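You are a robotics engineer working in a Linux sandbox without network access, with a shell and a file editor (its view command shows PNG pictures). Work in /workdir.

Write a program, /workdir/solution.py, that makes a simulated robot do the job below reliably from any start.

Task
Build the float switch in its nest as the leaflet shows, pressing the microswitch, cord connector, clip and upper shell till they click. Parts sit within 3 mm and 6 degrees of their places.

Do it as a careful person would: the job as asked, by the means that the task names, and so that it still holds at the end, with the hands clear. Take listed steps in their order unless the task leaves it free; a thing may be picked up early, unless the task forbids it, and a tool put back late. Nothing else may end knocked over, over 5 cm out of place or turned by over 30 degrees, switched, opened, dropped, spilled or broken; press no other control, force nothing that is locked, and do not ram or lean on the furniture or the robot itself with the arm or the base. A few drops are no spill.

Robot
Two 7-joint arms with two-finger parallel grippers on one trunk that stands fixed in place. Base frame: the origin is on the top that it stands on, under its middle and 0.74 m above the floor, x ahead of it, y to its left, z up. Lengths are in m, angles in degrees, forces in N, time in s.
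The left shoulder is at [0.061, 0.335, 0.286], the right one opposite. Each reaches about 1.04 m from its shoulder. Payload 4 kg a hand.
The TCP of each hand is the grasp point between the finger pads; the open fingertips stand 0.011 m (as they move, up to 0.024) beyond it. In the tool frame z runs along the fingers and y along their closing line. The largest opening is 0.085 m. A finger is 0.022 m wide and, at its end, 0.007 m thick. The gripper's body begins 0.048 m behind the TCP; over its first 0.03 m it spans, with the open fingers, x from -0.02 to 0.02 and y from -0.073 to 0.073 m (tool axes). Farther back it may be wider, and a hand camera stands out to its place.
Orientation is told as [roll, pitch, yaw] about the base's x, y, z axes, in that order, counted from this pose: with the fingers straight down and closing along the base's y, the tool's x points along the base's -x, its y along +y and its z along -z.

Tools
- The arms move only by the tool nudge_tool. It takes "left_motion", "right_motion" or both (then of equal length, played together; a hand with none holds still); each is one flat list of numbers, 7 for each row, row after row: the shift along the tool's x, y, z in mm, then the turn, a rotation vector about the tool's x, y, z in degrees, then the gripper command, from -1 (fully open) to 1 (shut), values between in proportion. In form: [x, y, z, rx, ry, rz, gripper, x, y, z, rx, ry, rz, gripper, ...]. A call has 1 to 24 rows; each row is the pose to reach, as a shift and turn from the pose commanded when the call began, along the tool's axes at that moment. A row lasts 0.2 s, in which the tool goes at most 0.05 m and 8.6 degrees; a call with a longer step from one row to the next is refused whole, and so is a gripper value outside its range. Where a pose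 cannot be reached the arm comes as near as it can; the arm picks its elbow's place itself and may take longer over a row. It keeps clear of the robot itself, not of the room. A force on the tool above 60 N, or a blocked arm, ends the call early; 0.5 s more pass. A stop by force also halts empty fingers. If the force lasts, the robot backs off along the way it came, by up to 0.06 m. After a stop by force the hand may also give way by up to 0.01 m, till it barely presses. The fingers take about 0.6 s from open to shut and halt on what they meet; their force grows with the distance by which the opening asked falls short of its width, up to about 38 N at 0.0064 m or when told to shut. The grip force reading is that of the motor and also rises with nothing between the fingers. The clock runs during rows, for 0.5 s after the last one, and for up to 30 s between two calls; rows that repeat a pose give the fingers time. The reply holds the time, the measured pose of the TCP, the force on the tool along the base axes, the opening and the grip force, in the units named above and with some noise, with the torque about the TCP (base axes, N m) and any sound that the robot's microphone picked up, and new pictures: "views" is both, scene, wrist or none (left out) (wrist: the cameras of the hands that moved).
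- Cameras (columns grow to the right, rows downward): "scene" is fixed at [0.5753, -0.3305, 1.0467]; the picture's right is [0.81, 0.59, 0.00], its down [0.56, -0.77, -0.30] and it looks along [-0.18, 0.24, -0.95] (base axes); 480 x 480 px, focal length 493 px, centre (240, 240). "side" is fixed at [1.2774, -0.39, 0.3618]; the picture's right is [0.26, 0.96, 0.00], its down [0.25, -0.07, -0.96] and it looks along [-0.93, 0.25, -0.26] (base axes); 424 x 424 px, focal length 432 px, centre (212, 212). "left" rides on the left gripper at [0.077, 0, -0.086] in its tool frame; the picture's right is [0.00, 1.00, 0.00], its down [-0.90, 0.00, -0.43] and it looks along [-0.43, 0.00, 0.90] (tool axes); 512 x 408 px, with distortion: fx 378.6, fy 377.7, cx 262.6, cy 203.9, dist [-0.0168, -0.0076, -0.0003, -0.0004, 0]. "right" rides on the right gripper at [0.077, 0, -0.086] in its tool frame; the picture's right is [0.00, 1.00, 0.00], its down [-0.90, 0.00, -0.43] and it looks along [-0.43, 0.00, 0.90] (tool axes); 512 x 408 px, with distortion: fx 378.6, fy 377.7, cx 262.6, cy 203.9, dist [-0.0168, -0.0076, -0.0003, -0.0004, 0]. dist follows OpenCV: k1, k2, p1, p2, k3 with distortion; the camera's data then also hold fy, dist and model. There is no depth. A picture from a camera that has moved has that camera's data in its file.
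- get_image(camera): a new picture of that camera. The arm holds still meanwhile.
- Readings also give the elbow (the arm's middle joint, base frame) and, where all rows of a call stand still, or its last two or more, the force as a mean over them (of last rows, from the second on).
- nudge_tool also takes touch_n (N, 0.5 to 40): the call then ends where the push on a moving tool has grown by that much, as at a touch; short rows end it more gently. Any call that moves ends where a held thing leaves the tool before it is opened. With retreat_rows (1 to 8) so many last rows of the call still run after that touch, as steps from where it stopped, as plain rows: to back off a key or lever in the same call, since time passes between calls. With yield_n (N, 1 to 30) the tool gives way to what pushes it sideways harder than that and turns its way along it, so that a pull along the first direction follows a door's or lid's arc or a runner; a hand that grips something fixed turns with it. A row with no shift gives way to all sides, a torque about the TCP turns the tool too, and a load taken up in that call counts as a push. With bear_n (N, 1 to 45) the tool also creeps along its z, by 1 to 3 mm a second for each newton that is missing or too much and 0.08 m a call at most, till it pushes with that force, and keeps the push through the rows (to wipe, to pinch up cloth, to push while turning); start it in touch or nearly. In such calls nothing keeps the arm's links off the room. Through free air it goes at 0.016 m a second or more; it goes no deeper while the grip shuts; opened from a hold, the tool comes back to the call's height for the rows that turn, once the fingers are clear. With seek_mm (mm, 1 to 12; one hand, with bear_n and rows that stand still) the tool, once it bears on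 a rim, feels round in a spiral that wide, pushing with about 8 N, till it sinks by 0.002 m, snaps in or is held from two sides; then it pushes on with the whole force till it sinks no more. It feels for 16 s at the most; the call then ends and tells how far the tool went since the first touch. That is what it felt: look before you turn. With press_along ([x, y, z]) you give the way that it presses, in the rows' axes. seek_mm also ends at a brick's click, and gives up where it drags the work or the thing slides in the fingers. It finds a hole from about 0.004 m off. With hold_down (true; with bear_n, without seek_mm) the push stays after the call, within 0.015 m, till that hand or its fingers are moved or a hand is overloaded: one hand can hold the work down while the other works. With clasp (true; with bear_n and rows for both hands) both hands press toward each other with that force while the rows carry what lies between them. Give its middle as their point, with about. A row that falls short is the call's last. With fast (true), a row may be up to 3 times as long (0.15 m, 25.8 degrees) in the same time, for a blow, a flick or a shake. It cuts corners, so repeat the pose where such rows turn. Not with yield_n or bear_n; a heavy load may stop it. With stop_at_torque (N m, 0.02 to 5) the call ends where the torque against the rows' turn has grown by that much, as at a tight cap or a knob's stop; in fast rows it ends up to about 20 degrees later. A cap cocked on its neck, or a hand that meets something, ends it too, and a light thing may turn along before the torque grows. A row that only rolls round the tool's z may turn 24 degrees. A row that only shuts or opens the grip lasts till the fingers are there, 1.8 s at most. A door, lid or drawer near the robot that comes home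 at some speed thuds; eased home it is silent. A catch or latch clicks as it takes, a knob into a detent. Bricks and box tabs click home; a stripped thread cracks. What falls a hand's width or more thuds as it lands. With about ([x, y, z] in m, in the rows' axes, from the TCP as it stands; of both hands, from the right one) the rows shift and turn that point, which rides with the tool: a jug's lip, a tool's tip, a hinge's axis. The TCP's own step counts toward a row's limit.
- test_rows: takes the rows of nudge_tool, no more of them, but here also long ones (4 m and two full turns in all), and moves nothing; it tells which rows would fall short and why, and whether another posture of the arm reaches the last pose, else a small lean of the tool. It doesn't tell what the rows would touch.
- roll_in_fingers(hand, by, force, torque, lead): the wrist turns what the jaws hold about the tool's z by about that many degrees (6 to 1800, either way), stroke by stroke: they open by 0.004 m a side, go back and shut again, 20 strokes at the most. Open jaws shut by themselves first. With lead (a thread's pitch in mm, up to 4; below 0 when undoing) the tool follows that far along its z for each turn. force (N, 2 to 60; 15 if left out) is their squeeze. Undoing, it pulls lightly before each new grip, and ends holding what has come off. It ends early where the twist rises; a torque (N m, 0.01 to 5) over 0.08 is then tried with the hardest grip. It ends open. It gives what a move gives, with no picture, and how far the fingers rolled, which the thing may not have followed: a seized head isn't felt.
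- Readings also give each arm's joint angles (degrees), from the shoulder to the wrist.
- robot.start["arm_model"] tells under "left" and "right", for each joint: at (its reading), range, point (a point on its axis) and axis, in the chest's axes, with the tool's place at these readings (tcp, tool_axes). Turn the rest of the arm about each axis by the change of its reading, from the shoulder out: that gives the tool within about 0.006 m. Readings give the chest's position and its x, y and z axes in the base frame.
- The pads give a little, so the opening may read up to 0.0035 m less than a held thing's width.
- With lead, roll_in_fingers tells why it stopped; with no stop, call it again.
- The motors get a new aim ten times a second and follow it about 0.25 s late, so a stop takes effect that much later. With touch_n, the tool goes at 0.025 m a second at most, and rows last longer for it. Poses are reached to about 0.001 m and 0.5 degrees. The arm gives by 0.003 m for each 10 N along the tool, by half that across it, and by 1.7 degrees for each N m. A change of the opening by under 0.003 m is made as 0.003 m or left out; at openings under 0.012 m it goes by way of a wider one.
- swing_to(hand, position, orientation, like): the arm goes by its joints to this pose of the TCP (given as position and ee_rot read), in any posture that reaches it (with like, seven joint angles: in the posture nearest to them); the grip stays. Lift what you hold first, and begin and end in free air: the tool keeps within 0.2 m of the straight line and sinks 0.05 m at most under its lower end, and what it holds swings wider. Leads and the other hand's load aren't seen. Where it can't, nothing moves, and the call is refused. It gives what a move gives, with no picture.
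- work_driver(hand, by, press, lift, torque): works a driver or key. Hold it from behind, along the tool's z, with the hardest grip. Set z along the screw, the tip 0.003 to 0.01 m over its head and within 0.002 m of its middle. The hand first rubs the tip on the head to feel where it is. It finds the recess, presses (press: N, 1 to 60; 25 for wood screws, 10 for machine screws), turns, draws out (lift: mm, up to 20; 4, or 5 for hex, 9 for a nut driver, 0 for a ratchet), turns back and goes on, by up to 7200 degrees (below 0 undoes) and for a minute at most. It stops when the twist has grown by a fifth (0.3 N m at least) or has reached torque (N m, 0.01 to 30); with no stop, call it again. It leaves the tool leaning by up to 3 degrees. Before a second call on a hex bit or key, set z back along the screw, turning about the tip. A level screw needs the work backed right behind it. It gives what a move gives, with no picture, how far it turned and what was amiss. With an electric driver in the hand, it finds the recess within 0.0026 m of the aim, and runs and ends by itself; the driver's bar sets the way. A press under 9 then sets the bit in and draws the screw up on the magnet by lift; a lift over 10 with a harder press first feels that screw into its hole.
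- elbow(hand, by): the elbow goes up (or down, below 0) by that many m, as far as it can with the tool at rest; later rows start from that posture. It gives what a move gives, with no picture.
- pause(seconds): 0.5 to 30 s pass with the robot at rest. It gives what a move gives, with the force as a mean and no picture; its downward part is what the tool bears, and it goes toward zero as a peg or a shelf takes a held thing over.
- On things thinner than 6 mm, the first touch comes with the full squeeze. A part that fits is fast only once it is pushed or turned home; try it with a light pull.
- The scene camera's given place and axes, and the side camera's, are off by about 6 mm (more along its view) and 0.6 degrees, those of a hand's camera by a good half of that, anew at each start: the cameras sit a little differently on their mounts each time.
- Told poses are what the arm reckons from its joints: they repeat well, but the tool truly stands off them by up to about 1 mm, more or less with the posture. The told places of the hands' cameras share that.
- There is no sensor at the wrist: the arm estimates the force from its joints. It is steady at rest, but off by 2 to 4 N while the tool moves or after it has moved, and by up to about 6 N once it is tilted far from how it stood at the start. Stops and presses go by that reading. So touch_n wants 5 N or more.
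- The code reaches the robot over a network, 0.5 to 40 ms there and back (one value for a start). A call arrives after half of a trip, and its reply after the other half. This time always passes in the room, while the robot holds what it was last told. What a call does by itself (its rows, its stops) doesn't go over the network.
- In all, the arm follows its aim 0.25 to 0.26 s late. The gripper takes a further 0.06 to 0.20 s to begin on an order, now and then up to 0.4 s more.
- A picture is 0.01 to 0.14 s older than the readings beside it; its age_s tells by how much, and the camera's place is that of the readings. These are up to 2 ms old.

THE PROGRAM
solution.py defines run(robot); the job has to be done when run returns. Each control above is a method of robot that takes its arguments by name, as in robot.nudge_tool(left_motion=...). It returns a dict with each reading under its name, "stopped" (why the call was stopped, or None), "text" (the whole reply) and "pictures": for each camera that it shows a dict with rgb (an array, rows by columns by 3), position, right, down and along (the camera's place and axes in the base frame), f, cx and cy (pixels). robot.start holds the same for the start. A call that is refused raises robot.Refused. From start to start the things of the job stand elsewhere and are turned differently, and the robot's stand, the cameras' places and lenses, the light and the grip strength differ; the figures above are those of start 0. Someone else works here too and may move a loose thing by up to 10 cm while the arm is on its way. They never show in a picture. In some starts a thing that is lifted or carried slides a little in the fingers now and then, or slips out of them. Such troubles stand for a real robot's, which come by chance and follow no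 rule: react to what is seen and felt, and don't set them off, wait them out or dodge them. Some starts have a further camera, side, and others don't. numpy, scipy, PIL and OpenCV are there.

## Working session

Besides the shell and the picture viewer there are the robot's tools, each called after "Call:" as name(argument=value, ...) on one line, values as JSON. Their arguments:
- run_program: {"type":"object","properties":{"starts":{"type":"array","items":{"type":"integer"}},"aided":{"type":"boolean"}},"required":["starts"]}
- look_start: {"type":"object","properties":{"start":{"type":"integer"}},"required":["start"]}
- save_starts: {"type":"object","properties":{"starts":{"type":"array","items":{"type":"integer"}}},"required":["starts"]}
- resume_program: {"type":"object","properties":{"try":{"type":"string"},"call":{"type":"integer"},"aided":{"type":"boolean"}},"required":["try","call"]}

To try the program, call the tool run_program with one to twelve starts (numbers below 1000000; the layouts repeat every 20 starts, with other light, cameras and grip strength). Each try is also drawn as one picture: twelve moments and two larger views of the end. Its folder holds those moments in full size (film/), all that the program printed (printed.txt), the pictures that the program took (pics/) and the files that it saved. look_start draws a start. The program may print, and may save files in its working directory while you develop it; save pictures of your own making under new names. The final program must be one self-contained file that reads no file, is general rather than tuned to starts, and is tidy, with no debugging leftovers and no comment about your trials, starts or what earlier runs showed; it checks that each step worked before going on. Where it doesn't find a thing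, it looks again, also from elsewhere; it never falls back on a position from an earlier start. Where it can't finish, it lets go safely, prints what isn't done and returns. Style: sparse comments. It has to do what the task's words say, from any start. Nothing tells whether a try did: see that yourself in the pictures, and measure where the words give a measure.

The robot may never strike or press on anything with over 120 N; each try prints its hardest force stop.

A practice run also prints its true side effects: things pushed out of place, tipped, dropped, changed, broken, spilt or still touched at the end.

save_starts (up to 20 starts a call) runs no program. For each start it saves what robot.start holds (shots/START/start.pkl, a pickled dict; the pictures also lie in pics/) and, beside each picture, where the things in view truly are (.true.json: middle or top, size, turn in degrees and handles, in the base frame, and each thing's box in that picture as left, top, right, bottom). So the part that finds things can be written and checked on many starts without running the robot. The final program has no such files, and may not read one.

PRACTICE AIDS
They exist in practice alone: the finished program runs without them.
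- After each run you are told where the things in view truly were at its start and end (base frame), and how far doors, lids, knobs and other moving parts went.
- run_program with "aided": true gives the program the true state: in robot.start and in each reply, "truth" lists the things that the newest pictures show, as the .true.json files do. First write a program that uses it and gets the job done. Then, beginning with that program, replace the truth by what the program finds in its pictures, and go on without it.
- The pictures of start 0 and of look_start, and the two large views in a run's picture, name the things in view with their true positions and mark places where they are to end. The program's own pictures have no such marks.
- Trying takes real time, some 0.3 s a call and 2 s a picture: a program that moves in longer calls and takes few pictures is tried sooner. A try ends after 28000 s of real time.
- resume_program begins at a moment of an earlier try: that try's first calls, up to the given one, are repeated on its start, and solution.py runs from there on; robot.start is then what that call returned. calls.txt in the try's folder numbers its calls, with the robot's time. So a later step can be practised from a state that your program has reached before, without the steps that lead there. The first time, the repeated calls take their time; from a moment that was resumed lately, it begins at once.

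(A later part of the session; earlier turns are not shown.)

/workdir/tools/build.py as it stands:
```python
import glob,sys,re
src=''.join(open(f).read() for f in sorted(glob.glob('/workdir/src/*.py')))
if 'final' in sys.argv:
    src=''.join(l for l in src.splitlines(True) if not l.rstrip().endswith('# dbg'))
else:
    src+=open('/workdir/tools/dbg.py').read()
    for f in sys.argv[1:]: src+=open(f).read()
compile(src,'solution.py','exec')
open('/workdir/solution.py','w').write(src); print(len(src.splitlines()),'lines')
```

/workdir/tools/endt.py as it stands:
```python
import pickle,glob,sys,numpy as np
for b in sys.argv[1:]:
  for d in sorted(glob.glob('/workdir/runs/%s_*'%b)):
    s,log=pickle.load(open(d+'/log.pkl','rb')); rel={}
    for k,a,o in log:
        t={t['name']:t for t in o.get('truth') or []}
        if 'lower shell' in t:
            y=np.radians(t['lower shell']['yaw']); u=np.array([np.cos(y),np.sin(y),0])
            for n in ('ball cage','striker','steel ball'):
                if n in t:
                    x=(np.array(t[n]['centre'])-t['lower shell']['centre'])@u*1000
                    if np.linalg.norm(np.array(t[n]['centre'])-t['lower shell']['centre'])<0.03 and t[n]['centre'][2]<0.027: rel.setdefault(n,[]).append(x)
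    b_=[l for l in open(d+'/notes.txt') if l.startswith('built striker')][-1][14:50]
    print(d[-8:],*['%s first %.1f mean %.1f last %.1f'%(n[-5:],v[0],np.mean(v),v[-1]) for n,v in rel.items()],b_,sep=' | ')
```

```bash
cd /workdir && ls runs | tail -3 && diff -rq src src_097; python3 tools/endt.py 087 2>&1 | cut -c1-200; head -30 view/strk_all.txt | cut -c1-160
```

```text
100_start229
100_start230
100_start231
start184 |  cage first -17.0 mean -17.4 last -17.0 | riker first 4.0 mean 3.1 last 3.0 |  ball first -20.0 mean -22.2 last -27.0 | (0.7 -0.1 0.5 | -0.0 -1.0 0.1) 0.619
start185 |  cage first -17.0 mean -17.2 last -17.0 | riker first 4.2 mean 3.3 last 2.8 |  ball first -19.8 mean -20.4 last -21.2 | (0.6 -0.3 0.2 | -0.8 0.3 -0.6) 0.644
start186 |  cage first -17.0 mean -17.3 last -17.0 | riker first 4.0 mean 3.5 last 3.0 |  ball first -21.0 mean -21.0 last -21.0 | (-0.1 -0.4 0.4 | 0.1 0.5 -0.2) 0.775
start187 |  cage first -18.0 mean -17.9 last -18.0 | riker first 4.0 mean 3.9 last 4.0 |  ball first -21.0 mean -20.7 last -20.0 | (1.0 0.0 1.0 | -0.0 -0.8 -0.4) 0.664
start188 |  cage first -17.0 mean -17.0 last -17.0 | riker first 3.0 mean 3.6 last 4.0 |  ball first -20.0 mean -19.3 last -19.0 | (0.1 -0.2 0.6 | 0.4 -0.8 -0.6) 0.742
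start189 |  cage first -17.0 mean -17.4 last -18.0 | riker first 4.0 mean 3.1 last 3.0 |  ball first -20.0 mean -20.6 last -21.0 | (0.0 0.4 0.3 | -0.4 -0.4 -0.1) 0.83 
start190 |  cage first -17.0 mean -17.0 last -17.0 | riker first 3.0 mean 3.0 last 3.0 |  ball first -20.0 mean -20.1 last -21.0 | (-0.3 -0.2 0.2 | 0.2 -0.4 -0.3) 0.80
start191 |  cage first -17.0 mean -17.3 last -18.0 | riker first 4.0 mean 3.6 last 3.0 |  ball first -20.0 mean -20.6 last -21.0 | (0.2 -0.2 0.5 | 0.1 0.5 -0.7) 0.82 T
start192 |  cage first -18.0 mean -17.7 last -17.0 | riker first 3.0 mean 3.1 last 3.0 |  ball first -21.0 mean -20.9 last -21.0 | (0.1 0.2 0.4 | -0.6 -0.6 -0.1) 0.825
start193 |  cage first -17.0 mean -17.2 last -17.0 | riker first 3.0 mean 3.0 last 3.0 |  ball first -21.0 mean -21.0 last -21.0 | (0.3 0.2 0.1 | 0.1 -1.3 -0.5) 0.605 
start194 |  cage first -17.0 mean -17.0 last -17.0 | riker first 4.0 mean 4.4 last 5.0 |  ball first -16.0 mean -14.0 last -12.0 | (0.8 -0.1 0.6 | 0.3 -0.9 -0.1) 0.822
start195 |  cage first -16.3 mean -16.3 last -17.0 | riker first 4.2 mean 4.5 last 2.8 |  ball first -19.8 mean -20.0 last -21.2 | (0.6 -0.6 0.2 | 0.1 -0.5 -0.2) 0.778
036_start33 5f 0.8/0.1(6)  5L 0.8/0.1(4)  5L 0.9/0.3(7)  6f 0.7/0.3(6)  6L -0.1/0.5(7)  6L 0.3/0.4(5)  7f 0.4/0.4(5)  7f -1.1/0.4(4)
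036_start40 5f 0.5/-0.2(7)  5L 0.6/-0.2(8)  6f 0.7/-0.2(8)  6L -0.2/-0.1(7)  6L 0.1/-0.2(5)  7f 0.3/-0.2(5)  7f -0.0/-0.2(4)
036_start45 5f 0.1/0.2(8)  5L 0.6/0.3(8)  6f 0.6/0.4(8)  6L -0.1/0.4(8)  6L 0.2/0.4(5)  6L -0.2/0.4(6)  6L -0.2/0.4(6)  7f -0.2/0.4(6)  7f -1.1/0.4(6)
036_start46 5f 0.6/0.3(8)  5L 0.7/0.3(4)  5L 0.7/0.4(7)  6f 0.6/0.4(8)
036_start48 5f 0.6/0.0(7)  5L -0.2/0.2(8)  5L -0.2/0.1(7)  6f -0.3/0.1(8)  6L -0.4/0.2(7)  6L 0.2/0.2(5)  7f 0.5/0.2(7)  7f -0.5/0.2(5)
036_start49 5f -0.1/0.1(6)  5L 0.2/0.2(4)  5L 0.2/0.2(9)  6f 0.3/0.1(8)
036_start50 5f 0.5/-0.1(8)  5L 0.6/-0.1(7)  6f 0.6/-0.2(8)  6L -0.6/0.1(6)  6L 0.0/0.1(4)  7f 0.4/0.1(5)  7f -0.2/0.1(4)
036_start51 5f 0.1/0.1(8)  5L -0.1/0.2(8)  5L -0.3/0.2(8)  6f -0.4/0.2(8)  6L -0.4/0.3(7)  6L -0.1/0.2(6)  7f 0.1/0.2(6)  7f -0.3/0.2(6)
036_start52 5f -0.1/-0.7(8)  5L 0.1/-0.7(5)  5L 0.1/-0.6(8)  6f -0.1/-0.6(7)
036_start53 5f 0.0/0.3(8)  5L 0.2/0.3(5)  5L 0.1/0.4(9)  6f 0.1/0.3(9)  6L -0.8/0.4(7)  6L -0.3/0.4(6)  7f -0.3/0.4(5)  7f -1.1/0.4(5)
036_start54 5f 1.0/-0.3(6)  5L 0.1/0.0(7)  5L -0.1/-0.1(7)  5L 0.2/-0.0(7)  6f -0.4/-0.0(6)  6L -0.1/0.0(6)  6L 0.4/0.0(5)  7f 0.8/0.0(6)  7f 0.3/0.0(5)
036_start55 5f 0.1/0.3(7)
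037_start57 
037_start58 5f 0.4/0.2(6)  5L 0.6/0.2(4)  5L 0.8/0.3(6)  6f 0.3/0.3(6)
037_start59 5f 0.2/-0.1(8)  5L 0.1/-0.1(8)  5L 0.0/-0.1(7)  6f 0.0/-0.0(8)  6L -0.1/0.0(8)  6L 0.2/-0.0(6)  7f 0.8/-0.0(6)
037_start60 5f 0.5/-0.4(7)  5L 0.6/-0.4(5)  5L 0.6/-0.3(8)  6f 0.4/-0.3(7)  6L -0.5/-0.1(7)  6L -0.0/-0.3(5)  7f 0.2/-0.3(7)
037_start61 5f 0.0/0.1(7)  5L 0.0/0.2(7)  5L -0.2/0.3(7)  6f 0.1/0.3(6)  6L -0.7/0.4(7)  6L 0.1/0.5(4)  7f 0.1/0.5(4)
037_start62 5f 0.1/0.3(7)  5L -0.1/0.5(7)  5L -0.1/0.4(7)  6f -0.5/0.4(6)  6L -0.6/0.5(6)  6L 0.2/0.5(3)  7f -0.4/0.5(4)
037_start63 5f -0.1/0.3(7)  5L -0.3/0.4(7)  5L -0.2/0.3(6)  6f -0.5/0.2(7)  6L -0.6/0.4(6)  6L 0.1/0.4(4)  7f -0.3/0.4(5)
037_start64 5f -0.4/0.3(8)  5L 0.3/0.3(5)  5L 0.3/0.3(8)  6f -0.0/0.3(8)  6L -0.7/0.3(7)  6L -0.2/0.3(6)  7f -0.4/0.3(6)
037_start65 5f 0.3/0.2(8)  5L 0.1/0.3(8)  5L -0.0/0.4(7)  6f -0.1/0.4(8)  6L 0.0/0.3(8)  6L 0.4/0.3(6)  7f 0.3/0.3(6)
037_start66 5f 0.1/0.3(7)  5L -0.0/0.4(7)  5L -0.1/0.4(7)  6f -0.4/0.4(7)  6L -0.5/0.4(6)  6L 0.7/0.4(4)  7f 0.4/0.4(3)
037_start67 5f 0.2/-0.0(7)  5L 0.5/-0.1(5)  5L 0.9/-0.0(5)  6f 0.2/-0.0(6)  6L -0.8/0.2(6)  6L -0.2/0.2(5)  6L -0.2/0.2(4)  7f -0.4/0.2(5)
037_start68 5f 0.6/0.2(7)  5L 0.5/0.2(5)  5L 0.6/0.2(7)  6f 0.5/0.2(7)  6L -0.3/0.5(6)  6L -1.2/0.5(5)  7f -1.3/0.5(5)
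038_start62 5f 0.0/0.2(7)  5L 0.2/0.4(7)  5L 0.1/0.4(6)  6f -0.5/0.4(6)  6L -0.3/0.5(7)  6L 0.3/0.5(5)  7f -0.2/0.5(3)
038_start67 5f -0.1/0.1(6)  5L -0.2/0.1(5)  5L -0.2/0.3(5)  6f -0.1/0.2(6)  6L -1.1/0.4(6)  6L -0.8/0.5(5)  7f -0.9/0.5(4)
038_start69 5f 0.5/-0.1(7)  5L 0.4/-0.1(5)  5L 0.4/-0.1(8)  6f 0.2/-0.1(8)
038_start70 5f 0.4/-0.1(8)  5L 0.5/-0.1(4)  6L -0.7/-0.2(8)  6L -0.1/-0.3(6)  7f -0.2/-0.3(6)
038_start71 5f -0.3/-0.4(8)  5L 0.3/-0.5(4)  5L 0.4/-0.4(8)  6f 0.2/-0.4(7)  6L -0.6/-0.3(7)  6L -0.4/-0.3(5)  7f -0.6/-0.3(7)
038_start72 5f 0.5/-0.1(7)  5L 0.6/-0.2(4)  5L 0.8/-0.1(7)  6f 0.6/-0.1(7)
```

```bash
cd /workdir && python3 tools/rep.py 100 100 60 2>/dev/null | grep -v -e 'SLID' -e 'astray' -e 'set down' -e ': grasp' | cut -c1-170
```

```text
## 100_start220 DONE snaps 4 ['END sim time 405.1 calls 262 real 467']
    upper shell : down (-0.0 0.3 2.6 | 0.0 -0.0 0.1) [1.4 2.6 1. ] proud 2.621
## 100_start221 DONE snaps 4 ['END sim time 369.8 calls 243 real 436']
    upper shell : down (-0.0 0.3 2.4 | -0.1 0.1 -0.1) [-0.8 -1.   3.3] proud 2.557
## 100_start222 DONE snaps 4 ['END sim time 450.4 calls 289 real 508']
    lower shell : [nudge_tool t=49.5] stopped in row 4 (right hand): the held thing left the tool; the commanded pose is now the measured one
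    lower shell : TROUBLE Trouble('the lower shell slipped out of the fingers') 49.5 37
    microswitch : TROUBLE Trouble('the microswitch is not as it was seen') 130.0 72
    ball cage : down (0.3 0.5 4.7 | 0.1 -0.1 -0.2) [-0.6  1.5  1.4] proud 4.729
## 100_start223 DONE snaps 4 ['END sim time 355.5 calls 248 real 415']
    upper shell : down (-0.1 -0.3 4.4 | -0.0 -4.0 0.2) [-2.7  0.9  6.8] proud 7.798
## 100_start224 DONE snaps 4 ['END sim time 362.9 calls 242 real 427']
    upper shell : down (0.3 0.5 2.2 | -0.1 -0.1 0.1) [-1.   0.1  2.9] proud 2.343
## 100_start225 DONE snaps 4 ['END sim time 516.4 calls 316 real 554']
    upper shell : down (0.5 -0.0 2.1 | -0.2 0.1 0.1) [1.2 1.1 5.7] proud 2.329
## 100_start226 DONE snaps 4 ['END sim time 439.3 calls 264 real 483']
## 100_start227 DONE snaps 4 ['END sim time 417.0 calls 272 real 497']
    upper shell : down (0.9 0.6 3.1 | 0.0 -2.1 0.3) [ 0.6 -0.9  5.9] proud 4.785
    upper shell : down (0.7 -0.0 5.3 | 0.0 -4.3 -0.1) [ 0.8 -1.1  3.7] proud 8.934
    upper shell : down (0.9 1.2 2.0 | 0.1 -0.4 0.1) [ 0.2 -0.6  5.2] proud 2.455
## 100_start228 DONE snaps 4 ['END sim time 416.3 calls 270 real 485']
    upper shell : down (-0.1 0.2 5.5 | -0.1 -4.1 0.3) [ 0.4 -0.7  0.7] proud 8.971
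    upper shell : down (0.6 0.2 5.7 | -0.4 -4.2 0.3) [-0.2 -1.2  1.8] proud 9.334
    upper shell : NOTE resync (0.2 0.8 -0.8 | 0.5 -0.7 -0.3)
    upper shell : down (0.0 0.3 5.7 | 0.3 -4.2 -0.0) [ 1.  -0.8  1.2] proud 9.323
    upper shell : down (0.4 -0.0 5.1 | -0.1 -4.2 0.2) [-0.8 -1.5  8.1] proud 8.68
## 100_start229 DONE snaps 4 ['END sim time 408.0 calls 263 real 461']
## 100_start230 DONE snaps 4 ['END sim time 391.8 calls 257 real 446']
    upper shell : down (-0.2 0.4 5.6 | 0.2 -4.3 -0.3) [-1.  -1.2 -1.2] proud 9.175
    upper shell : down (0.3 0.6 2.1 | -0.0 -0.3 -0.3) [-0.6 -3.3  3.8] proud 2.361
## 100_start231 DONE snaps 4 ['END sim time 521.6 calls 312 real 566']
    lower shell : [swing_to t=93.5] stopped (left hand): the held thing left the tool; the commanded pose is now the measured one
    lower shell : NOTE resync (1.8 -0.6 -0.1 | -0.0 0.3 0.0)
    lower shell : TROUBLE Trouble('the lower shell slipped out of the fingers') 93.5 57
    lower shell : [nudge_tool t=127.8] stopped in row 5 (left hand): the held thing left the tool; the commanded pose is now the measured one
    lower shell : TROUBLE Trouble('the lower shell slipped out of the fingers') 127.8 72
```

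```bash
cd /workdir && python3 tools/build.py final && wc -l solution.py && python3 -m pyflakes solution.py 2>&1 | head; grep -n -i -E 'dbg|truth|note\(|open\(.*["'"'"']|pickle|start [0-9]|trial|earlier run' solution.py | grep -v 'arm.open\|self.open' | head; awk 'length>120' solution.py | wc -l; sed -n 1,420p solution.py
```

```text
1927 lines
1927 solution.py
python3.13: No module named pyflakes
1069:        for trial in range(400):
1070:            spread = 0.04 + trial * 0.0008
1072:            for share in ([rng.uniform(0.2, 0.8)] if trial % 3 == 0 else [rng.uniform(0, 0.3), rng.uniform(0.7, 1)]):
0
"""Builds the float switch in its nest, in the leaflet's order.

Parts are found by colour, measured by fitting edge models to the hand cameras'
pictures, measured again in the fingers, set in and, where they snap, pressed
till the microphone reports the click.
"""
import collections
import contextlib
import copy
import functools
import itertools
import math

import cv2
import numpy as np
from numpy.linalg import inv
from scipy import ndimage
from scipy.spatial import ConvexHull
from scipy.spatial.transform import Rotation

MM = 0.001
UP = np.array([0.0, 0.0, 1.0])


class Trouble(Exception):
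    """A step went wrong in a way that another attempt may mend."""


# ---------------------------------------------------------------- geometry

def frame(R=np.eye(3), p=(0, 0, 0)):
    T = np.eye(4)
    T[:3, :3], T[:3, 3] = R, p
    return T


def shift(x=0.0, y=0.0, z=0.0):
    return frame(p=(x, y, z))


def turn(x=0.0, y=0.0, z=0.0):
    return frame(Rotation.from_euler('xyz', [x, y, z], degrees=True).as_matrix())


def apply(T, pts):
    return np.asarray(pts) @ T[:3, :3].T + T[:3, 3]


def twist(v):
    return frame(Rotation.from_rotvec(v[3:]).as_matrix(), v[:3])


def rotvec(T):
    return Rotation.from_matrix(T[:3, :3]).as_rotvec(degrees=True)


def heading(T):
    return math.degrees(math.atan2(T[1, 0], T[0, 0]))


def lean(T):
    return math.degrees(math.acos(np.clip(T[2, 2], -1, 1)))


def angle(A, B):
    return np.linalg.norm(rotvec(inv(A) @ B))


def upright(T, z=0.0):
    return shift(T[0, 3], T[1, 3], z) @ turn(z=heading(T))


def wrap(a):
    return (a + 180) % 360 - 180


def unit(v):
    return v / np.maximum(np.linalg.norm(v, axis=-1, keepdims=True), 1e-12)


DOWN = frame(np.diag([-1.0, 1.0, -1.0]))

# ---------------------------------------------------------------- shapes (mm)

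def loft(rings, closed=False):
    """Vertices and faces of a solid through rings of points that run anticlockwise."""
    rings = np.asarray(rings, float)
    m, n = rings.shape[:2]
    faces = [[k * n + i, k * n + (i + 1) % n, (k + 1) % m * n + (i + 1) % n, (k + 1) % m * n + i]
             for k in range(m if closed else m - 1) for i in range(n)]
    if not closed:
        faces += [list(range(n))[::-1], list(range((m - 1) * n, m * n))]
    return rings.reshape(-1, 3), faces


def level(outline, z):
    return np.c_[outline, np.full(len(outline), z)]


def oblong(x0, x1, y0, y1):
    return np.array([(x0, y0), (x1, y0), (x1, y1), (x0, y1)], float)


def box(x0, x1, y0, y1, z0, z1):
    outline = oblong(x0, x1, *sorted((y0, y1)))
    return loft([level(outline, z0), level(outline, z1)])


def circle(x, y, r, n=16):
    a = np.arange(n) * 2 * np.pi / n
    return np.c_[x + r * np.cos(a), y + r * np.sin(a)]


def rounded_box(x0, x1, y0, y1, z0, z1, r):
    a = np.radians(np.arange(4) * 30)
    corners = oblong(x0 + r, x1 - r, y0 + r, y1 - r)

    def outline(s):
        return np.vstack([c + s * np.c_[np.cos(a + (k + 2) * np.pi / 2), np.sin(a + (k + 2) * np.pi / 2)]
                          for k, c in enumerate(corners)])
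    return loft([level(outline(max(r * np.sin(t), 0.01)), z0 + r - r * np.cos(t)) for t in a]
                + [level(outline(max(r * np.cos(t), 0.01)), z1 - r + r * np.sin(t)) for t in a])


def egg(shape, grow=0.0, notch=0.0):
    """Outline round two circles, from the narrow end; with a notch it is left open there."""
    xa, ra, xb, rb = shape
    flank = math.acos((ra - rb) / (xb - xa))
    ra, rb = ra + grow, rb + grow
    small = np.linspace(math.asin(notch / rb) if notch else flank / 15, flank, 8)
    large = np.linspace(flank, 2 * np.pi - flank, 25)
    upper = np.c_[xb + rb * np.cos(small), rb * np.sin(small)]
    return np.vstack([upper, np.c_[xa + ra * np.cos(large), ra * np.sin(large)], upper[::-1] * [1, -1]])


def wall(shape, profile, notch=0.0):
    """A profile of (outward offset, height) swept along an egg."""
    rings = np.array([level(egg(shape, g, notch), z) for g, z in profile])
    return loft(rings.transpose(1, 0, 2)[:, ::-1], closed=not notch)


class Model:
    """The faces and edges of some solids; no edge shows at the height of a seam between them."""

    def __init__(self, solids, seam=math.inf):
        vertices, triangles, edges, normals = [], [], [], []
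        for v, faces in solids:
            first, sides = sum(map(len, vertices)), {}
            vertices.append(v * MM)
            for f in faces:
                normal = unit(np.cross(v[f], np.roll(v[f], -1, axis=0)).sum(0))
                triangles += [(first + f[0], first + a, first + b) for a, b in zip(f[1:], f[2:])]
                for a, b in zip(f, f[1:] + f[:1]):
                    sides.setdefault((first + min(a, b), first + max(a, b)), []).append(normal)
            edges += list(sides)
            normals += list(sides.values())
        self.vertices, self.triangles = np.vstack(vertices), np.array(triangles)
        shown = (self.vertices[np.array(edges), 2] != seam * MM).any(1)
        self.edges, self.normals = np.array(edges)[shown], np.array(normals)[shown]
        self.sharp = (self.normals[:, 0] * self.normals[:, 1]).sum(1) < 0.8
        self.low, self.high = self.vertices.min(0), self.vertices.max(0)
        self.middle = (self.low + self.high) / 2

    def faces(self, T):
        return apply(T, self.vertices)[self.triangles]

    def resting(self, T):
        """It turned as in a pose, but with its middle over the origin and its lowest point at that level."""
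        T = frame(T[:3, :3]) @ shift(*-self.middle)
        return shift(z=-apply(T, self.vertices)[:, 2].min()) @ T

    def lies(self):
        """The poses in which it can rest on a level top."""
        planes = ConvexHull(self.vertices).equations
        normals, heights = planes[:, :3], -planes @ np.r_[self.middle, 1]
        overhang = (heights[:, None] * normals @ normals.T - heights).max(1)
        found = []
        for k in np.argsort(heights):
            if overhang[k] < 0.0003 and heights[k] < 0.025 and all(T[2, :3] @ normals[k] > -0.99 for T in found):
                side = unit(np.cross(normals[k], [1, 2, 3]))
                found.append(self.resting(np.array([side, np.cross(side, normals[k]), -normals[k]])))
        return found

    def outline(self, eye, spacing):
        """Points along the creases and outlines that face the eye, and their directions."""
        a, b = self.vertices[self.edges.T]
        front = np.einsum('eki,ei->ek', self.normals, eye - a) > 0
        live = np.flatnonzero((front[:, 0] != front[:, 1]) | (self.sharp & front.all(1)))
        seen = np.linalg.norm(np.cross(b - a, unit(eye - a))[live], axis=1)
        counts = np.round(seen / spacing + 0.1).astype(int)
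        index = np.repeat(live, counts)
        share = np.concatenate([(np.arange(n) + 0.5) / n for n in counts] + [[]])
        return a[index] + share[:, None] * (b - a)[index], unit(b - a)[index]


class MirrorBall(Model):
    """A polished ball shows its outline and, more clearly, the horizon that it mirrors."""

    def __init__(self, radius):
        self.radius = radius * MM
        super().__init__([loft([level(circle(0, 0, radius * math.sin(a), 12), radius * (1 - math.cos(a)))
                                for a in np.linspace(0.1, np.pi - 0.1, 9)])])

    def outline(self, eye, spacing):
        sight = unit(eye - self.middle)
        side = unit(np.cross(sight, [0.1, 1, 0]))
        ring = circle(0, 0, 1, max(12, int(5 * self.radius / spacing)))
        curves = [ring @ [side, np.cross(sight, side)], unit(sight + level(ring, -0.03))]
        along = [unit(np.roll(c, -1, axis=0) - np.roll(c, 1, axis=0)) for c in curves]
        return self.middle + self.radius * np.vstack(curves), np.vstack(along)


def hidden(eye, pts, faces, slack=0.0004):
    """Which points have a face between them and the eye."""
    a, b, c = (faces - eye).transpose(1, 0, 2)
    normal = np.cross(b - a, c - a)
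    offset = (normal * a).sum(1)
    near = offset < 0
    a, b, c, normal, offset = (x[near] for x in (a, b, c, normal, offset))
    reach = np.linalg.norm(pts - eye, axis=1)
    rays = (pts - eye) / reach[:, None]
    inside = (rays @ np.cross(a, b).T < 0) & (rays @ np.cross(b, c).T < 0) & (rays @ np.cross(c, a).T < 0)
    return (inside & ((rays @ normal.T) * (reach - slack)[:, None] < offset)).any(1)

# ---------------------------------------------------------------- the job's things (mm)
# Each stands on z = 0 with +x toward the cord's end of the float.

SHELL = (-24.85, 26.35, 32.95, 17.9)
SIDES = (-1, 1)
REVERSIBLE = ('microswitch', 'cord connector', 'striker')


def nest_solids():
    return [box(-79.6, 89.6, -49.7, 49.7, 0.2, 7.2), box(58, 70.7, -7.7, 7.7, 7.8, 13.5),
            wall(SHELL, [(0.7, 7.8), (6.15, 7.8), (6.15, 12.7), (2.15, 12.7), (0.7, 10.8)])]


def lower_shell_solids():
    solids = [wall(SHELL, [(-3, 0), (0, 0), (0, 13.8), (-3, 13.8)], notch=5),
              loft([level(egg(SHELL, -0.5), 0.1), level(egg(SHELL, -0.5), 3.9)]),
              box(15.2, 31, -12.85, 12.85, 3.9, 9.9), box(-44.4, -41.3, -8, 8, 3.9, 8.9)]
    for s in SIDES:
        solids += [box(-32.9, -6.9, s * 14, s * 17, 3.9, 8.9), box(5.7, 8.6, s * 5, s * 13, 3.9, 8.9),
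                   loft([level(circle(26, s * 9.5, r, 12), z) for r, z in ((1.35, 9.9), (1.35, 15.3), (0.5, 17))])]
    return solids


def switch_solids():
    solids = [box(-7.85, 7.85, -13.85, 13.85, 0, 10.3), box(-10.4, -7.85, -2.9, 2.9, 2.7, 7.4)]
    for s in SIDES:
        solids += [box(7.85, 12, s * 2.7, s * 7.3, 4, 4.8),
                   loft([level(circle(3, s * 9.45, 1.95, 10), z) for z in (-0.02, 10.32)])]
    return solids


def connector_solids():
    sockets = [loft([np.insert(circle(s * 3.5, 8, 2.5, 10), 0, x, axis=1) for x in (14.5, 15.45)]) for s in SIDES]
    return [rounded_box(-2.55, 15, -7.9, 7.9, 0, 16, 1.8), box(-11.85, -2.6, -4.2, 4.2, 0, 16),
            box(-13.9, -11.85, -6.35, 6.35, 0, 16)] + sockets


def cage_solids():
    def flared(outline):
        return loft([level(outline(flare), z) for flare, z in ((0, 2.3), (0, 14.3), (1.1, 16))])
    solids = [box(-23, 23, -13.5, 13.5, 0, 2.3), flared(lambda f: oblong(-23, -19.5 - f, -11.1, 11.1))]
    for s in SIDES:
        solids += [flared(lambda f: oblong(-23, 23, *sorted((s * (10 + f), s * 13.5)))),
                   flared(lambda f: oblong(19.4, 23, *sorted((s * (3.6 + f), s * 10))))]
    return solids


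def striker_solids():
    return [box(-7.35, -2.55, -9.1, 9.1, 0.2, 19.7), box(-2.55, 7.8, -2.95, 2.95, 0.2, 19.7)]


def clip_solids():
    solids = [box(-22.9, 22.9, -13.35, 13.35, 13.1, 15.6)]
    for s in SIDES:
        solids += [box(-12, 12, s * 13.9, s * 16.7, 0, 16), box(-22.9, 22.9, s * 10.4, s * 13.35, 4.5, 13.1),
                   box(23.35, 26, s * 4.4, s * 10, 0, 16), box(-26, -23.35, s * 4.4, s * 10, 0, 16)]
    return solids


def upper_shell_solids():
    shape = (-24.9, 28.95, 32.8, 20.4)
    dome = [level(egg(shape, 7.8 * (math.cos(a) - 1)), 20 + 8.7 * math.sin(a)) for a in np.radians(range(0, 91, 15))]
    rim = [(-5.4, 4.2), (-1.4, 4.2), (-1.4, 0), (0, 0), (0, 13), (-5.4, 13)]
    return [wall(shape, rim, notch=4.9), loft([level(egg(shape), 13)] + dome)]


class Part:
    """A part: how it looks, how it is held and where it belongs.

    place is its x and z in the lower shell, grip the x of the fingertips and their usual and greatest height,
    colour its mean over a disc of radius core, press the x at which a part that snaps is pushed home,
    way the x and z from its place at which it has the most room on the way down, release how far over its place
    it is let go and slack how far off it may sit. The striker is left 1.3 mm short of the cage's end wall,
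    which would kick it back at any jolt, and so has less slack. The upper shell comes down behind the clip
    and moves forward before it reaches the connector.
    """

    def __init__(self, name, model, place, grip, width, colour, core, press=None, way=(), release=-0.5, slack=2.4,
                 turns=(0,)):
        self.name, self.model, self.turns, self.release, self.slack = name, model, turns, release * MM, slack * MM
        self.place = shift(place[0] * MM, 0, place[1] * MM)
        self.grip_x, self.grip_z, self.grip_limit = np.multiply(grip, MM)
        self.width, self.core, self.colour = width * MM, core * MM, np.array(colour)
        self.way = np.array([*way, (0, release)]) * MM
        self.press = None if press is None else np.array([press * MM, 0, model.high[2]])
        self.radius = np.linalg.norm(model.vertices[:, :2], axis=1).max()
        self.round, self.vivid = isinstance(model, MirrorBall), np.linalg.norm(colour[1:]) > 0.5
        self.least = 0.18 if self.round else 0.4
        self.flip = shift(z=model.low[2] + model.high[2]) @ turn(x=180) if name in REVERSIBLE else None
        self.half_turn = shift(*model.middle) @ turn(z=180) @ shift(*-model.middle)
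        self.printed, self.small = name == 'microswitch', self.radius < 0.035 and not self.round
        self.pose, self.spot, self.top = None, None, UP
        self.loose, self.astray, self.misses, self.steps = press is not None, False, 0, 0

    def lose(self, spot):
        """From now on the part may lie anyhow, somewhere near a spot."""
        self.pose, self.spot, self.top, self.astray = None, spot * [1, 1, 0], UP, True

    def lies(self):
        """All the ways in which it can rest on the bench, with its middle over the origin."""
        return [np.eye(4)] if self.round else [turn(z=yaw) @ T for T in self.model.lies for yaw in range(0, 360, 12)]

    def distinct(self, hits, most, apart):
        """The poses of the first hits that differ from each other by some degrees or stand elsewhere."""
        kept, middle = [], np.r_[self.model.middle, 1]
        for _, T in hits[:400]:
            twins = [T] if self.flip is None else [T, T @ self.flip]
            if len(kept) < most and all(min(angle(twin, S) for twin in twins) > apart
                                        or np.linalg.norm((T - S) @ middle) > 0.008 for S in kept):
                kept.append(T)
        return kept

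    def mismatch(self, colour, in_nest=False):
        """How far a colour is from its own; in the nest the light is dimmer and bluer."""
        strength, off = np.linalg.norm(self.colour[1:]), colour - self.colour
        slack = np.array([0.09 + 0.25 * strength, 0.015 + 0.22 * strength, 0.015 + 0.22 * strength])
        return (((off - in_nest * np.clip(off, [-0.5, 0, 0], [0, 0, 0.06])) / slack) ** 2).sum(-1)


def leaflet_parts():
    """The parts in the leaflet's order."""
    return [
        Part('lower shell', Model(lower_shell_solids()), place=(0, 0), release=-2,
             grip=(-24, 6.5, 10), width=52, colour=(-0.3, -0.5, 0.66), core=17),
        Part('microswitch', Model(switch_solids()), place=(23, 10), press=1,
             grip=(0, 5, 6.5), width=28, colour=(-0.42, 0.11, 0.07), core=9),
        Part('cord connector', Model(connector_solids()), place=(56.3, 6), press=-6, way=[(-0.8, 5), (0, 2.5)],
             grip=(8.5, 4, 11), width=16, colour=(-0.18, 0.05, 0.12), core=7),
        Part('ball cage', Model(cage_solids()), place=(-17.8, 4.2), release=-2,
             grip=(0, 10.8, 12), width=27, colour=(0.2, 0.08, 0.04), core=14),
        Part('striker', Model(striker_solids()), place=(2.5, 6.6), way=[(-1.3, 5), (0, 2.5)], release=-2, slack=1.1,
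             grip=(-5, 14.5, 15.5), width=18, colour=(-0.25, -0.6, -0.32), core=5),
        Part('steel ball', MirrorBall(9.5), place=(-21, 6.6), release=7.5, slack=1.3, turns=range(0, 180, 20),
             grip=(0, 7, 8.3), width=19, colour=(0.25, 0.07, 0.08), core=5),
        Part('clip', Model(clip_solids()), place=(-17.8, 16), press=0, release=1.5, turns=(0, 180),
             grip=(0, 5, 11), width=33, colour=(0.1, 0.27, -1.15), core=12),
        Part('upper shell', Model(upper_shell_solids(), seam=13), place=(0, 9.5), press=0,
             way=[(-2.2, 15), (-0.7, 11.5), (-0.7, 5), (0, 2.5)],
             grip=(-24, 6, 15), width=57, colour=(-0.05, 1.0, 0.03), core=17)]


# ---------------------------------------------------------------- the gripper (mm, tool frame)

CAMERA = shift(0.0768, 0, -0.0861) @ turn(y=-25.49) @ turn(z=90)


def tip_reach(width):
    """How far the fingertips stand beyond the TCP at an opening (m)."""
    return math.sqrt(0.05715 ** 2 - (width / 2 - 0.0056) ** 2) - 0.03255


def pad_model(width):
    half, tip = width / 2 / MM, tip_reach(width) / MM
    a = np.radians(range(0, 91, 30))
    side = np.vstack([[(11, tip - 37.5)], np.c_[6 + 5 * np.cos(a), tip - 5 + 5 * np.sin(a)]])
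    outline = np.vstack([side, side[::-1] * [-1, 1]])
    return Model([loft([np.insert(outline, 1, y, axis=1) for y in sorted((s * (half + y0), s * (half + y1)))[::-1]])
                  for s in SIDES for y0, y1 in ((0, 1.55), (1.55, 6.6))])


def finger_model(width):
    """Blocks that cover the fingers, to tell what they hide."""
    half, tip = width / 2 / MM, tip_reach(width) / MM
    return Model([box(-x, x, s * half, s * (half + y), tip - z0, tip - z1) for s in SIDES
                  for x, y, z0, z1 in ((11, 6.6, 38, 0), (8, 15, 45, 6), (14, 42, 75, 39))])


def finger_points(width):
    """Points on the leading faces of the fingers."""
    half, tip = width / 2, tip_reach(width)
    return np.array([(x * MM, s * (half + y * MM), tip - z * MM) for s in SIDES
                     for xs, ys, z in ((11, (0, 6.6), 0), (8, (11, 15), 7), (14, (20, 31, 42), 39))
                     for x in np.linspace(-xs, xs, 5) for y in ys])


# ---------------------------------------------------------------- pictures

FLAT = (4, 4, 0.5, 0.1, 0.1, 8)
CHANCE = 0.2


def log_colour(rgb):
    r, g, b = np.moveaxis(np.log(rgb + 8), -1, 0)
    return np.stack([(r + g + b) / 3, r - g, b - g], axis=-1).astype(np.float32)


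def bench_colour(colours):
    """The bench is the greenest large surface in a picture."""
    if len(colours) < 50:
        return np.zeros(3, np.float32)
    grey = colours[:, 1] + colours[:, 2]
    bench = np.median(colours[grey <= np.percentile(grey, 50)], axis=0)
    off = np.linalg.norm(colours[:, 1:] - bench[1:], axis=1)
    return np.median(colours[off <= max(0.05, off.min())], axis=0)
```

```bash
cd /workdir && sed -n 905,1250p solution.py
```

```text
    def width(self):
        return float(self.read('width'))

    @property
    def other(self):
        return next(a for a in self.cell.arms if a is not self)

    def register(self, picture):
        """Splits what the told TCP and the told camera disagree by into an offset in the room and one on the hand."""
        tool = told_pose(picture) @ inv(CAMERA)
        self.gaps.append(np.c_[np.eye(3), tool[:3, :3], self.read('position') - tool[:3, 3]])
        # While the hand points down, the two can't be told apart in height; the one in the room is small.
        height = np.clip(np.array(self.gaps)[:, 2, 6].mean(), -0.0003, 0.0012)
        prior = np.diag([0.15, 0.15, 10, 0.3, 0.3, 0.1]) @ np.c_[np.eye(6), [0, 0, height, 0, 0, 0]]
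        rows = np.vstack([prior, *self.gaps])
        offset, on_hand = np.split(np.linalg.lstsq(rows[:, :6], rows[:, 6], rcond=None)[0], 2)
        offset = offset - self.lift * UP
        self.aim = shift(*self.offset - offset) @ self.aim
        self.offset, self.stray = offset, inv(CAMERA) @ shift(*on_hand) @ CAMERA

    def correct(self, by):
        """From now on the hand is taken to stand higher by so much."""
        self.lift, self.offset, self.aim = self.lift + by, self.offset - by * UP, shift(z=by) @ self.aim

    def look(self):
        picture = self.cell.robot.get_image(camera=self.side)['pictures'][self.side]
        self.register(picture)
        return View(picture, self)

    def calibrate(self):
        """Finds how the camera sits on the hand from its pictures of the finger pads."""
        found = []
        for width in (0.07, 0.055, 0.04, 0.025, 0.06, 0.045, 0.03):
            self.open(width)
            view, pads = self.look(), pad_model(self.width)
            view.fingers = view.fingers[:0]
            hits = matches(view, pads, [view.tool @ shift(z=z * MM) for z in range(-27, 28, 3)], 0.016, level=False)
            T, share = best_of(fit([view], pads, T, (5, 5, 5, 0.35, 0.35, 0.35), view.tool,
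                                   spreads=(4, 3, 2, 1.3, 1, 0.8, 0.8)) for _, T in ranked(hits)[:3])
            mount = inv(CAMERA) @ inv(T) @ view.pose
            if share > 0.45:
                found.append(np.r_[mount[:3, 3], np.radians(rotvec(mount))])
            if len(found) == 4:
                self.mount, self.calibrated = twist(np.median(found, axis=0)), True
                return
        raise Trouble(f'the {self.side} camera does not show its fingers')

    def check(self):
        stopped = self.cell.last['stopped']
        halted = stopped and 'as was asked' not in stopped
        if halted:
            self.aim = self.pose
        if self.load and self.width < max(self.load.width - 0.005, 0.002):
            part, self.load = self.load.part, None
            part.lose(apply(self.pose, (0, 0, 0.02)))
            raise Trouble(f'the {part.name} slipped out of the fingers')
        if halted:
            raise Trouble(stopped)

    def arrive(self):
        """In free air the commanded pose, which rows count from, is near the measured one."""
        off = inv(self.aim) @ self.pose
        if np.linalg.norm(off[:3, 3]) > 0.0018 or np.linalg.norm(rotvec(off)) > 0.9:
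            self.aim = self.pose

    def rows(self, poses, **options):
        """Plays poses of the tool; tells whether it ran to the end rather than stopping at a touch."""
        steps = [inv(self.aim) @ T for T in poses]
        flat = [float(v) for D in steps for v in (*D[:3, 3] / MM, *rotvec(D), self.command)]
        stopped = self.cell.call('nudge_tool', **{f'{self.side}_motion': flat}, **options)['stopped']
        passed = [self.aim] + self.through(poses, 0.0001) if stopped else poses[-1:]
        here = self.pose[:3, 3]
        self.aim = min(passed, key=lambda T: np.linalg.norm(T[:3, 3] - here))
        self.check()
        return not stopped

    def through(self, poses, pace):
        """Poses at most a pace apart that lead from the commanded one through some others."""
        steps = []
        for a, b in zip([self.aim, *poses], poses):
            D = inv(a) @ b
            v = np.r_[D[:3, 3], np.radians(rotvec(D))]
            n = max(1, math.ceil(np.linalg.norm(v[:3]) / pace), math.ceil(np.linalg.norm(v[3:]) / 0.1))
            steps += [a @ twist(v * i / n) for i in range(1, n + 1)]
        return steps

    def play(self, poses, pace, **options):
        steps = self.through(poses, pace) + [poses[-1]]
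        return all(self.rows(steps[i:i + 24], **options) for i in range(0, len(steps), 24))

    def rise(self, by, pace=0.02):
        self.play([shift(z=by) @ self.aim], pace)
        self.arrive()

    def rise_clear(self):
        """Takes the fingers and what they hold above everything on the bench."""
        pts = [finger_points(self.width)]
        if self.load:
            pts.append(apply(self.load.pose, self.load.part.model.vertices))
        short = self.cell.headroom() - apply(self.pose, np.vstack(pts))[:, 2].min()
        if short > 0.004:
            self.rise(short)

    def approach(self, T):
        """Goes to a pose through what should be free air."""
        if not self.play([T], 0.005, touch_n=9):
            raise Trouble(f'the {self.side} hand met something on its way')
        self.arrive()

    def feel(self, *poses):
        """Goes slowly through some poses and stops at a touch; tells whether it got to the end."""
        return self.play(poses, 0.001, touch_n=7)

    def fingertips_at(self, point):
        """The pose, headed as now, in which the shut fingers point straight down at a point and touch it."""
        return shift(*point + tip_reach(0) * UP) @ turn(z=heading(self.pose @ DOWN)) @ DOWN

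    def open(self, width):
        self.command, self.load = float(np.clip(1 - width / 0.0425, -1, 1)), None
        self.rows([self.aim] * 2)

    def clearance(self, q, opening=0.085, others=None):
        """Least distance of the arm in a posture from the room, the mast and the other arm."""
        base, links, hand, _ = self.chain.spheres(q, opening)
        body = np.vstack([links, hand])
        others = self.other.joints if others is None else others
        fixed = np.vstack([MAST, HEAD, *self.other.chain.spheres(others)[:3]])
        return min(gap(body, fixed), gap(hand, base), self.cell.room_gap(body))

    def path_clear(self, a, b, floor, opening, need):
        n = max(2, int(np.abs(b - a)[:6].max() / 3), int(abs(b[6] - a[6]) / 12))
        for q in np.linspace(a, b, n + 1)[1:]:
            if self.chain.forward(q)[0][2, 3] < floor or self.clearance(q, opening) < need:
                return False
        return True

    def level_path(self, a, b):
        """Postures between two others that keep the tool's height as on a straight line."""
        za, zb = (self.chain.forward(q)[0][2, 3] for q in (a, b))
        mid = (a + b) / 2
        T = self.chain.forward(mid)[0]
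        sag = T[2, 3] - (za + zb) / 2
        if abs(sag) < 0.006 + 0.15 * abs(za - zb) or max(abs(a[2]), abs(b[2])) > 50:
            return [b]
        q = self.chain.solve(shift(z=-sag) @ T, mid[2], mid)
        return [b] if q is None else self.level_path(a, q) + self.level_path(q, b)

    def route(self, goal, opening):
        start = self.joints
        ends = [self.chain.forward(q)[0] for q in (start, goal)]
        floor = min(T[2, 3] for T in ends) - 0.012
        need = min(0.012, self.clearance(start, opening) - 0.003, self.clearance(goal, opening) - 0.003)

        def through(vias):
            path = [start]
            for q in [*vias, goal]:
                path += self.level_path(path[-1], q)
            ok = all(self.path_clear(a, b, floor, opening, need) for a, b in zip(path, path[1:]))
            return path[1:] if ok else None

        path = through([])
        if path:
            return path
        rng = np.random.default_rng(0)
        for trial in range(400):
            spread = 0.04 + trial * 0.0008
            vias = []
            for share in ([rng.uniform(0.2, 0.8)] if trial % 3 == 0 else [rng.uniform(0, 0.3), rng.uniform(0.7, 1)]):
                q = start + share * (goal - start)
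                p = self.chain.forward(q)[0][:3, 3] + rng.normal(size=3) * spread * [1, 1, 0]
                p[2] = max(p[2], floor + 0.012) + max(0, rng.normal() * (spread - 0.06))
                via = self.chain.solve(shift(*p) @ DOWN @ turn(z=180), float(np.clip(q[2], -40, 40)))
                if via is None:
                    via = self.chain.solve(shift(*p) @ DOWN @ turn(z=90), float(np.clip(q[2], -40, 40)))
                if via is not None:
                    via[6] = (start[6] if share < 0.3 else goal[6]) if len(vias) or share < 0.3 else q[6]
                    vias.append(via)
            if vias and all(self.clearance(q, opening) > need for q in vias):
                path = through(vias)
                if path:
                    return path
        raise Trouble(f'no free way for the {self.side} arm')

    def swing(self, q, splits=2):
        """Goes to a posture by the joints; where that is refused, in two halves."""
        T = self.chain.forward(q)[0]
        rpy = Rotation.from_matrix((T @ DOWN)[:3, :3]).as_euler('xyz', degrees=True)
        try:
            self.cell.call('swing_to', hand=self.side, position=(T[:3, 3] + self.offset).tolist(),
                           orientation=rpy.tolist(), like=q.tolist())
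        except self.cell.robot.Refused:
            if not splits:
                raise
            self.swing((self.joints + q) / 2, splits - 1)
            return self.swing(q, splits - 1)
        self.aim = T
        self.arrive()
        self.check()

    def posture(self, poses, opening, margin, others):
        """Joint angles for the first pose, with an elbow that suits all of the poses, and a cost."""
        cost = None
        for swivel in (0, 20, -20, 40, -40):
            qs = []
            for T in poses:
                q = self.chain.solve(T, swivel, qs[-1] if qs else None)
                if q is None or (qs and abs(q[6] - qs[-1][6]) > 90):
                    break
                qs.append(q)
            else:
                room = min(self.clearance(q, opening, others) for q in qs)
                if room > margin:
                    return qs[0], abs(swivel) / 40 + max(0, 0.04 - room) / 0.02
                cost = math.inf
        return None, cost

    def rests(self):
        """Folded postures that hold the hand high."""
        turns = (30, 60, 5) if self.side == 'left' else (-55, -20, 10)
        return [np.array([j1, -6, 0, 66, 0, 108, np.clip(self.joints[6], -150, 150)]) for j1 in turns]

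    def go(self, goal):
        if np.abs(goal - self.joints).max() > 1.5:
            self.rise_clear()
            for q in self.route(goal, max(self.width, 0.03)):
                self.swing(q)

    def park(self):
        if self.pose[2, 3] < 0.5:
            self.go(next((q for q in self.rests() if self.clearance(q) > 0.02), self.rests()[0]))


# ---------------------------------------------------------------- the bench and what is on it

NEST = Model(nest_solids())
BOLTS = Model([loft([level(circle(x, y, 5, 6), z) for z in (7, 12)]) for x in (-71, 81) for y in (-41, 41)])
SEAT = shift(z=0.008)
SHEET = Model([box(-215, 215, -3, 300, -1, 0)])
SHEET_SLOPE = 63.2
AHEAD = shift(0.35, -0.15)
LOOKOUTS = ((0, 0), (0.22, 0.08), (-0.22, 0.08), (0.2, -0.2), (-0.2, -0.2), (0, 0.1), (0, -0.15))


def on_bench(pose):
    return lean(pose) < 1.5 and pose[2, 3] < 0.003


class Relief:
    """How high some triangles stand over each millimetre of the bench, with a margin round them."""
    CORNER, SIZE = np.array([-0.5, -1.0]), 1700

    def __init__(self, faces):
        heights, tops = np.zeros((self.SIZE, self.SIZE), np.float32), faces[..., 2].max(1)
        for k in np.argsort(tops):
            cv2.fillConvexPoly(heights, self.cells(faces[k]), float(tops[k]))
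        self.heights = cv2.dilate(heights, cv2.getStructuringElement(cv2.MORPH_ELLIPSE, (5, 5)))

    def cells(self, pts):
        return np.clip(np.round((pts[:, :2] - self.CORNER) / MM), 0, self.SIZE - 1).astype(np.int32)

    def under(self, pts):
        column, row = self.cells(pts).T
        return self.heights[row, column]

    def room(self, pts):
        """The least height of some points over it."""
        return (pts[:, 2] - self.under(pts)).min()


class Cell:
    """The robot, and where the nest, the leaflet and the parts were last seen."""

    def __init__(self, robot):
        self.robot, self.last, self.clicks = robot, robot.start, 0
        self.arms = [Arm(self, 'right'), Arm(self, 'left')]
        self.parts, self.built = leaflet_parts(), []
        self.nest = self.surveyed = self.leaflet = self.scene_fix = self.charts = None

    def call(self, name, **arguments):
        self.last = getattr(self.robot, name)(**arguments)
        self.clicks += sum(line.count('snap') + line.count('click')
                           for line in self.last['text'].splitlines() if line.startswith('heard'))
        return self.last

    def room_gap(self, spheres):
        """Least distance of spheres from the leaflet and the wall behind it."""
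        z, radius = spheres[:, 2], spheres[:, 3]
        if self.leaflet is None:
            return (z - radius - 0.24).min()
        across, depth, _ = apply(inv(self.leaflet), spheres[:, :3]).T
        slope = math.radians(SHEET_SLOPE)
        sheet = np.max([z * math.cos(slope) - depth * math.sin(slope), z - 0.27, np.abs(across) - 0.22], axis=0)
        back = self.nest[:2, 1] * np.sign(self.nest[:2, 1] @ self.leaflet[:2, 1])
        wall = max(self.leaflet[:2, 3] @ back + 0.2, *(arm.chain.foot @ back + 0.11 for arm in self.arms))
        return (np.minimum(sheet, wall - spheres[:, :2] @ back) - radius).min()

    def relief(self, leave):
        """The nest and all parts but one."""
        faces = [NEST.faces(self.nest), BOLTS.faces(self.nest)]
        for part in self.parts:
            if part is not leave and part.pose is not None:
                faces.append(part.model.faces(part.pose))
            elif part is not leave and part.spot is not None:
                drum = loft([level(circle(0, 0, 0.7 * part.radius / MM), z) for z in (0, part.model.high[2] / MM)])
                faces.append(Model([drum]).faces(shift(*part.spot)))
        return Relief(np.vstack(faces))

    def top(self):
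        """The height of what is built."""
        return max([NEST.high[2]] + [part.pose[2, 3] + part.model.high[2] for part in self.built])

    def headroom(self):
        """The height at which the fingers and their load pass over everything."""
        return max(self.top(), 0.029) + 0.025 + 0.025 * any(part.astray for part in self.parts)

    def body(self, viewer=None):
        """Spheres over the robot, but for the arm that holds the camera."""
        spheres = [MAST]
        for arm in self.arms:
            spheres += arm.chain.spheres(arm.joints, arm.width)[:1 if arm is viewer else 3]
        return np.vstack(spheres)

    def covers(self, leave=None):
        """The faces of the nest and of what is built in it."""
        return [NEST.faces(self.nest)] + [part.model.faces(part.pose) for part in self.built if part is not leave]

    def chart(self, view):
        fixed = [] if self.leaflet is None else [SHEET.faces(self.leaflet @ turn(x=SHEET_SLOPE)), *self.covers()]
        return Chart(view, self.body(view.arm) if view.body is None else view.body, fixed)

    def reach(self, arm, poses, opening, margin=MARGIN):
        """A posture for the first of some poses, its cost, and where the other arm is to rest."""
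        other = arm.other
        rests = ([other.joints] if other.pose[2, 3] > 0.5 else []) + other.rests()
        for k, rest in enumerate(rests):
            if other.clearance(rest, others=arm.rests()[0]) > 0.01:
                q, cost = arm.posture(poses, opening, margin, rest)
                if q is not None:
                    return q, cost + 0.3 * k, rest
                if cost is None:
                    break
        return None, math.inf, None

    def bring(self, arm, q, rest):
        if np.abs(arm.other.joints - rest)[:6].max() > 2:
            if arm.other.clearance(rest) < 0.01:
```

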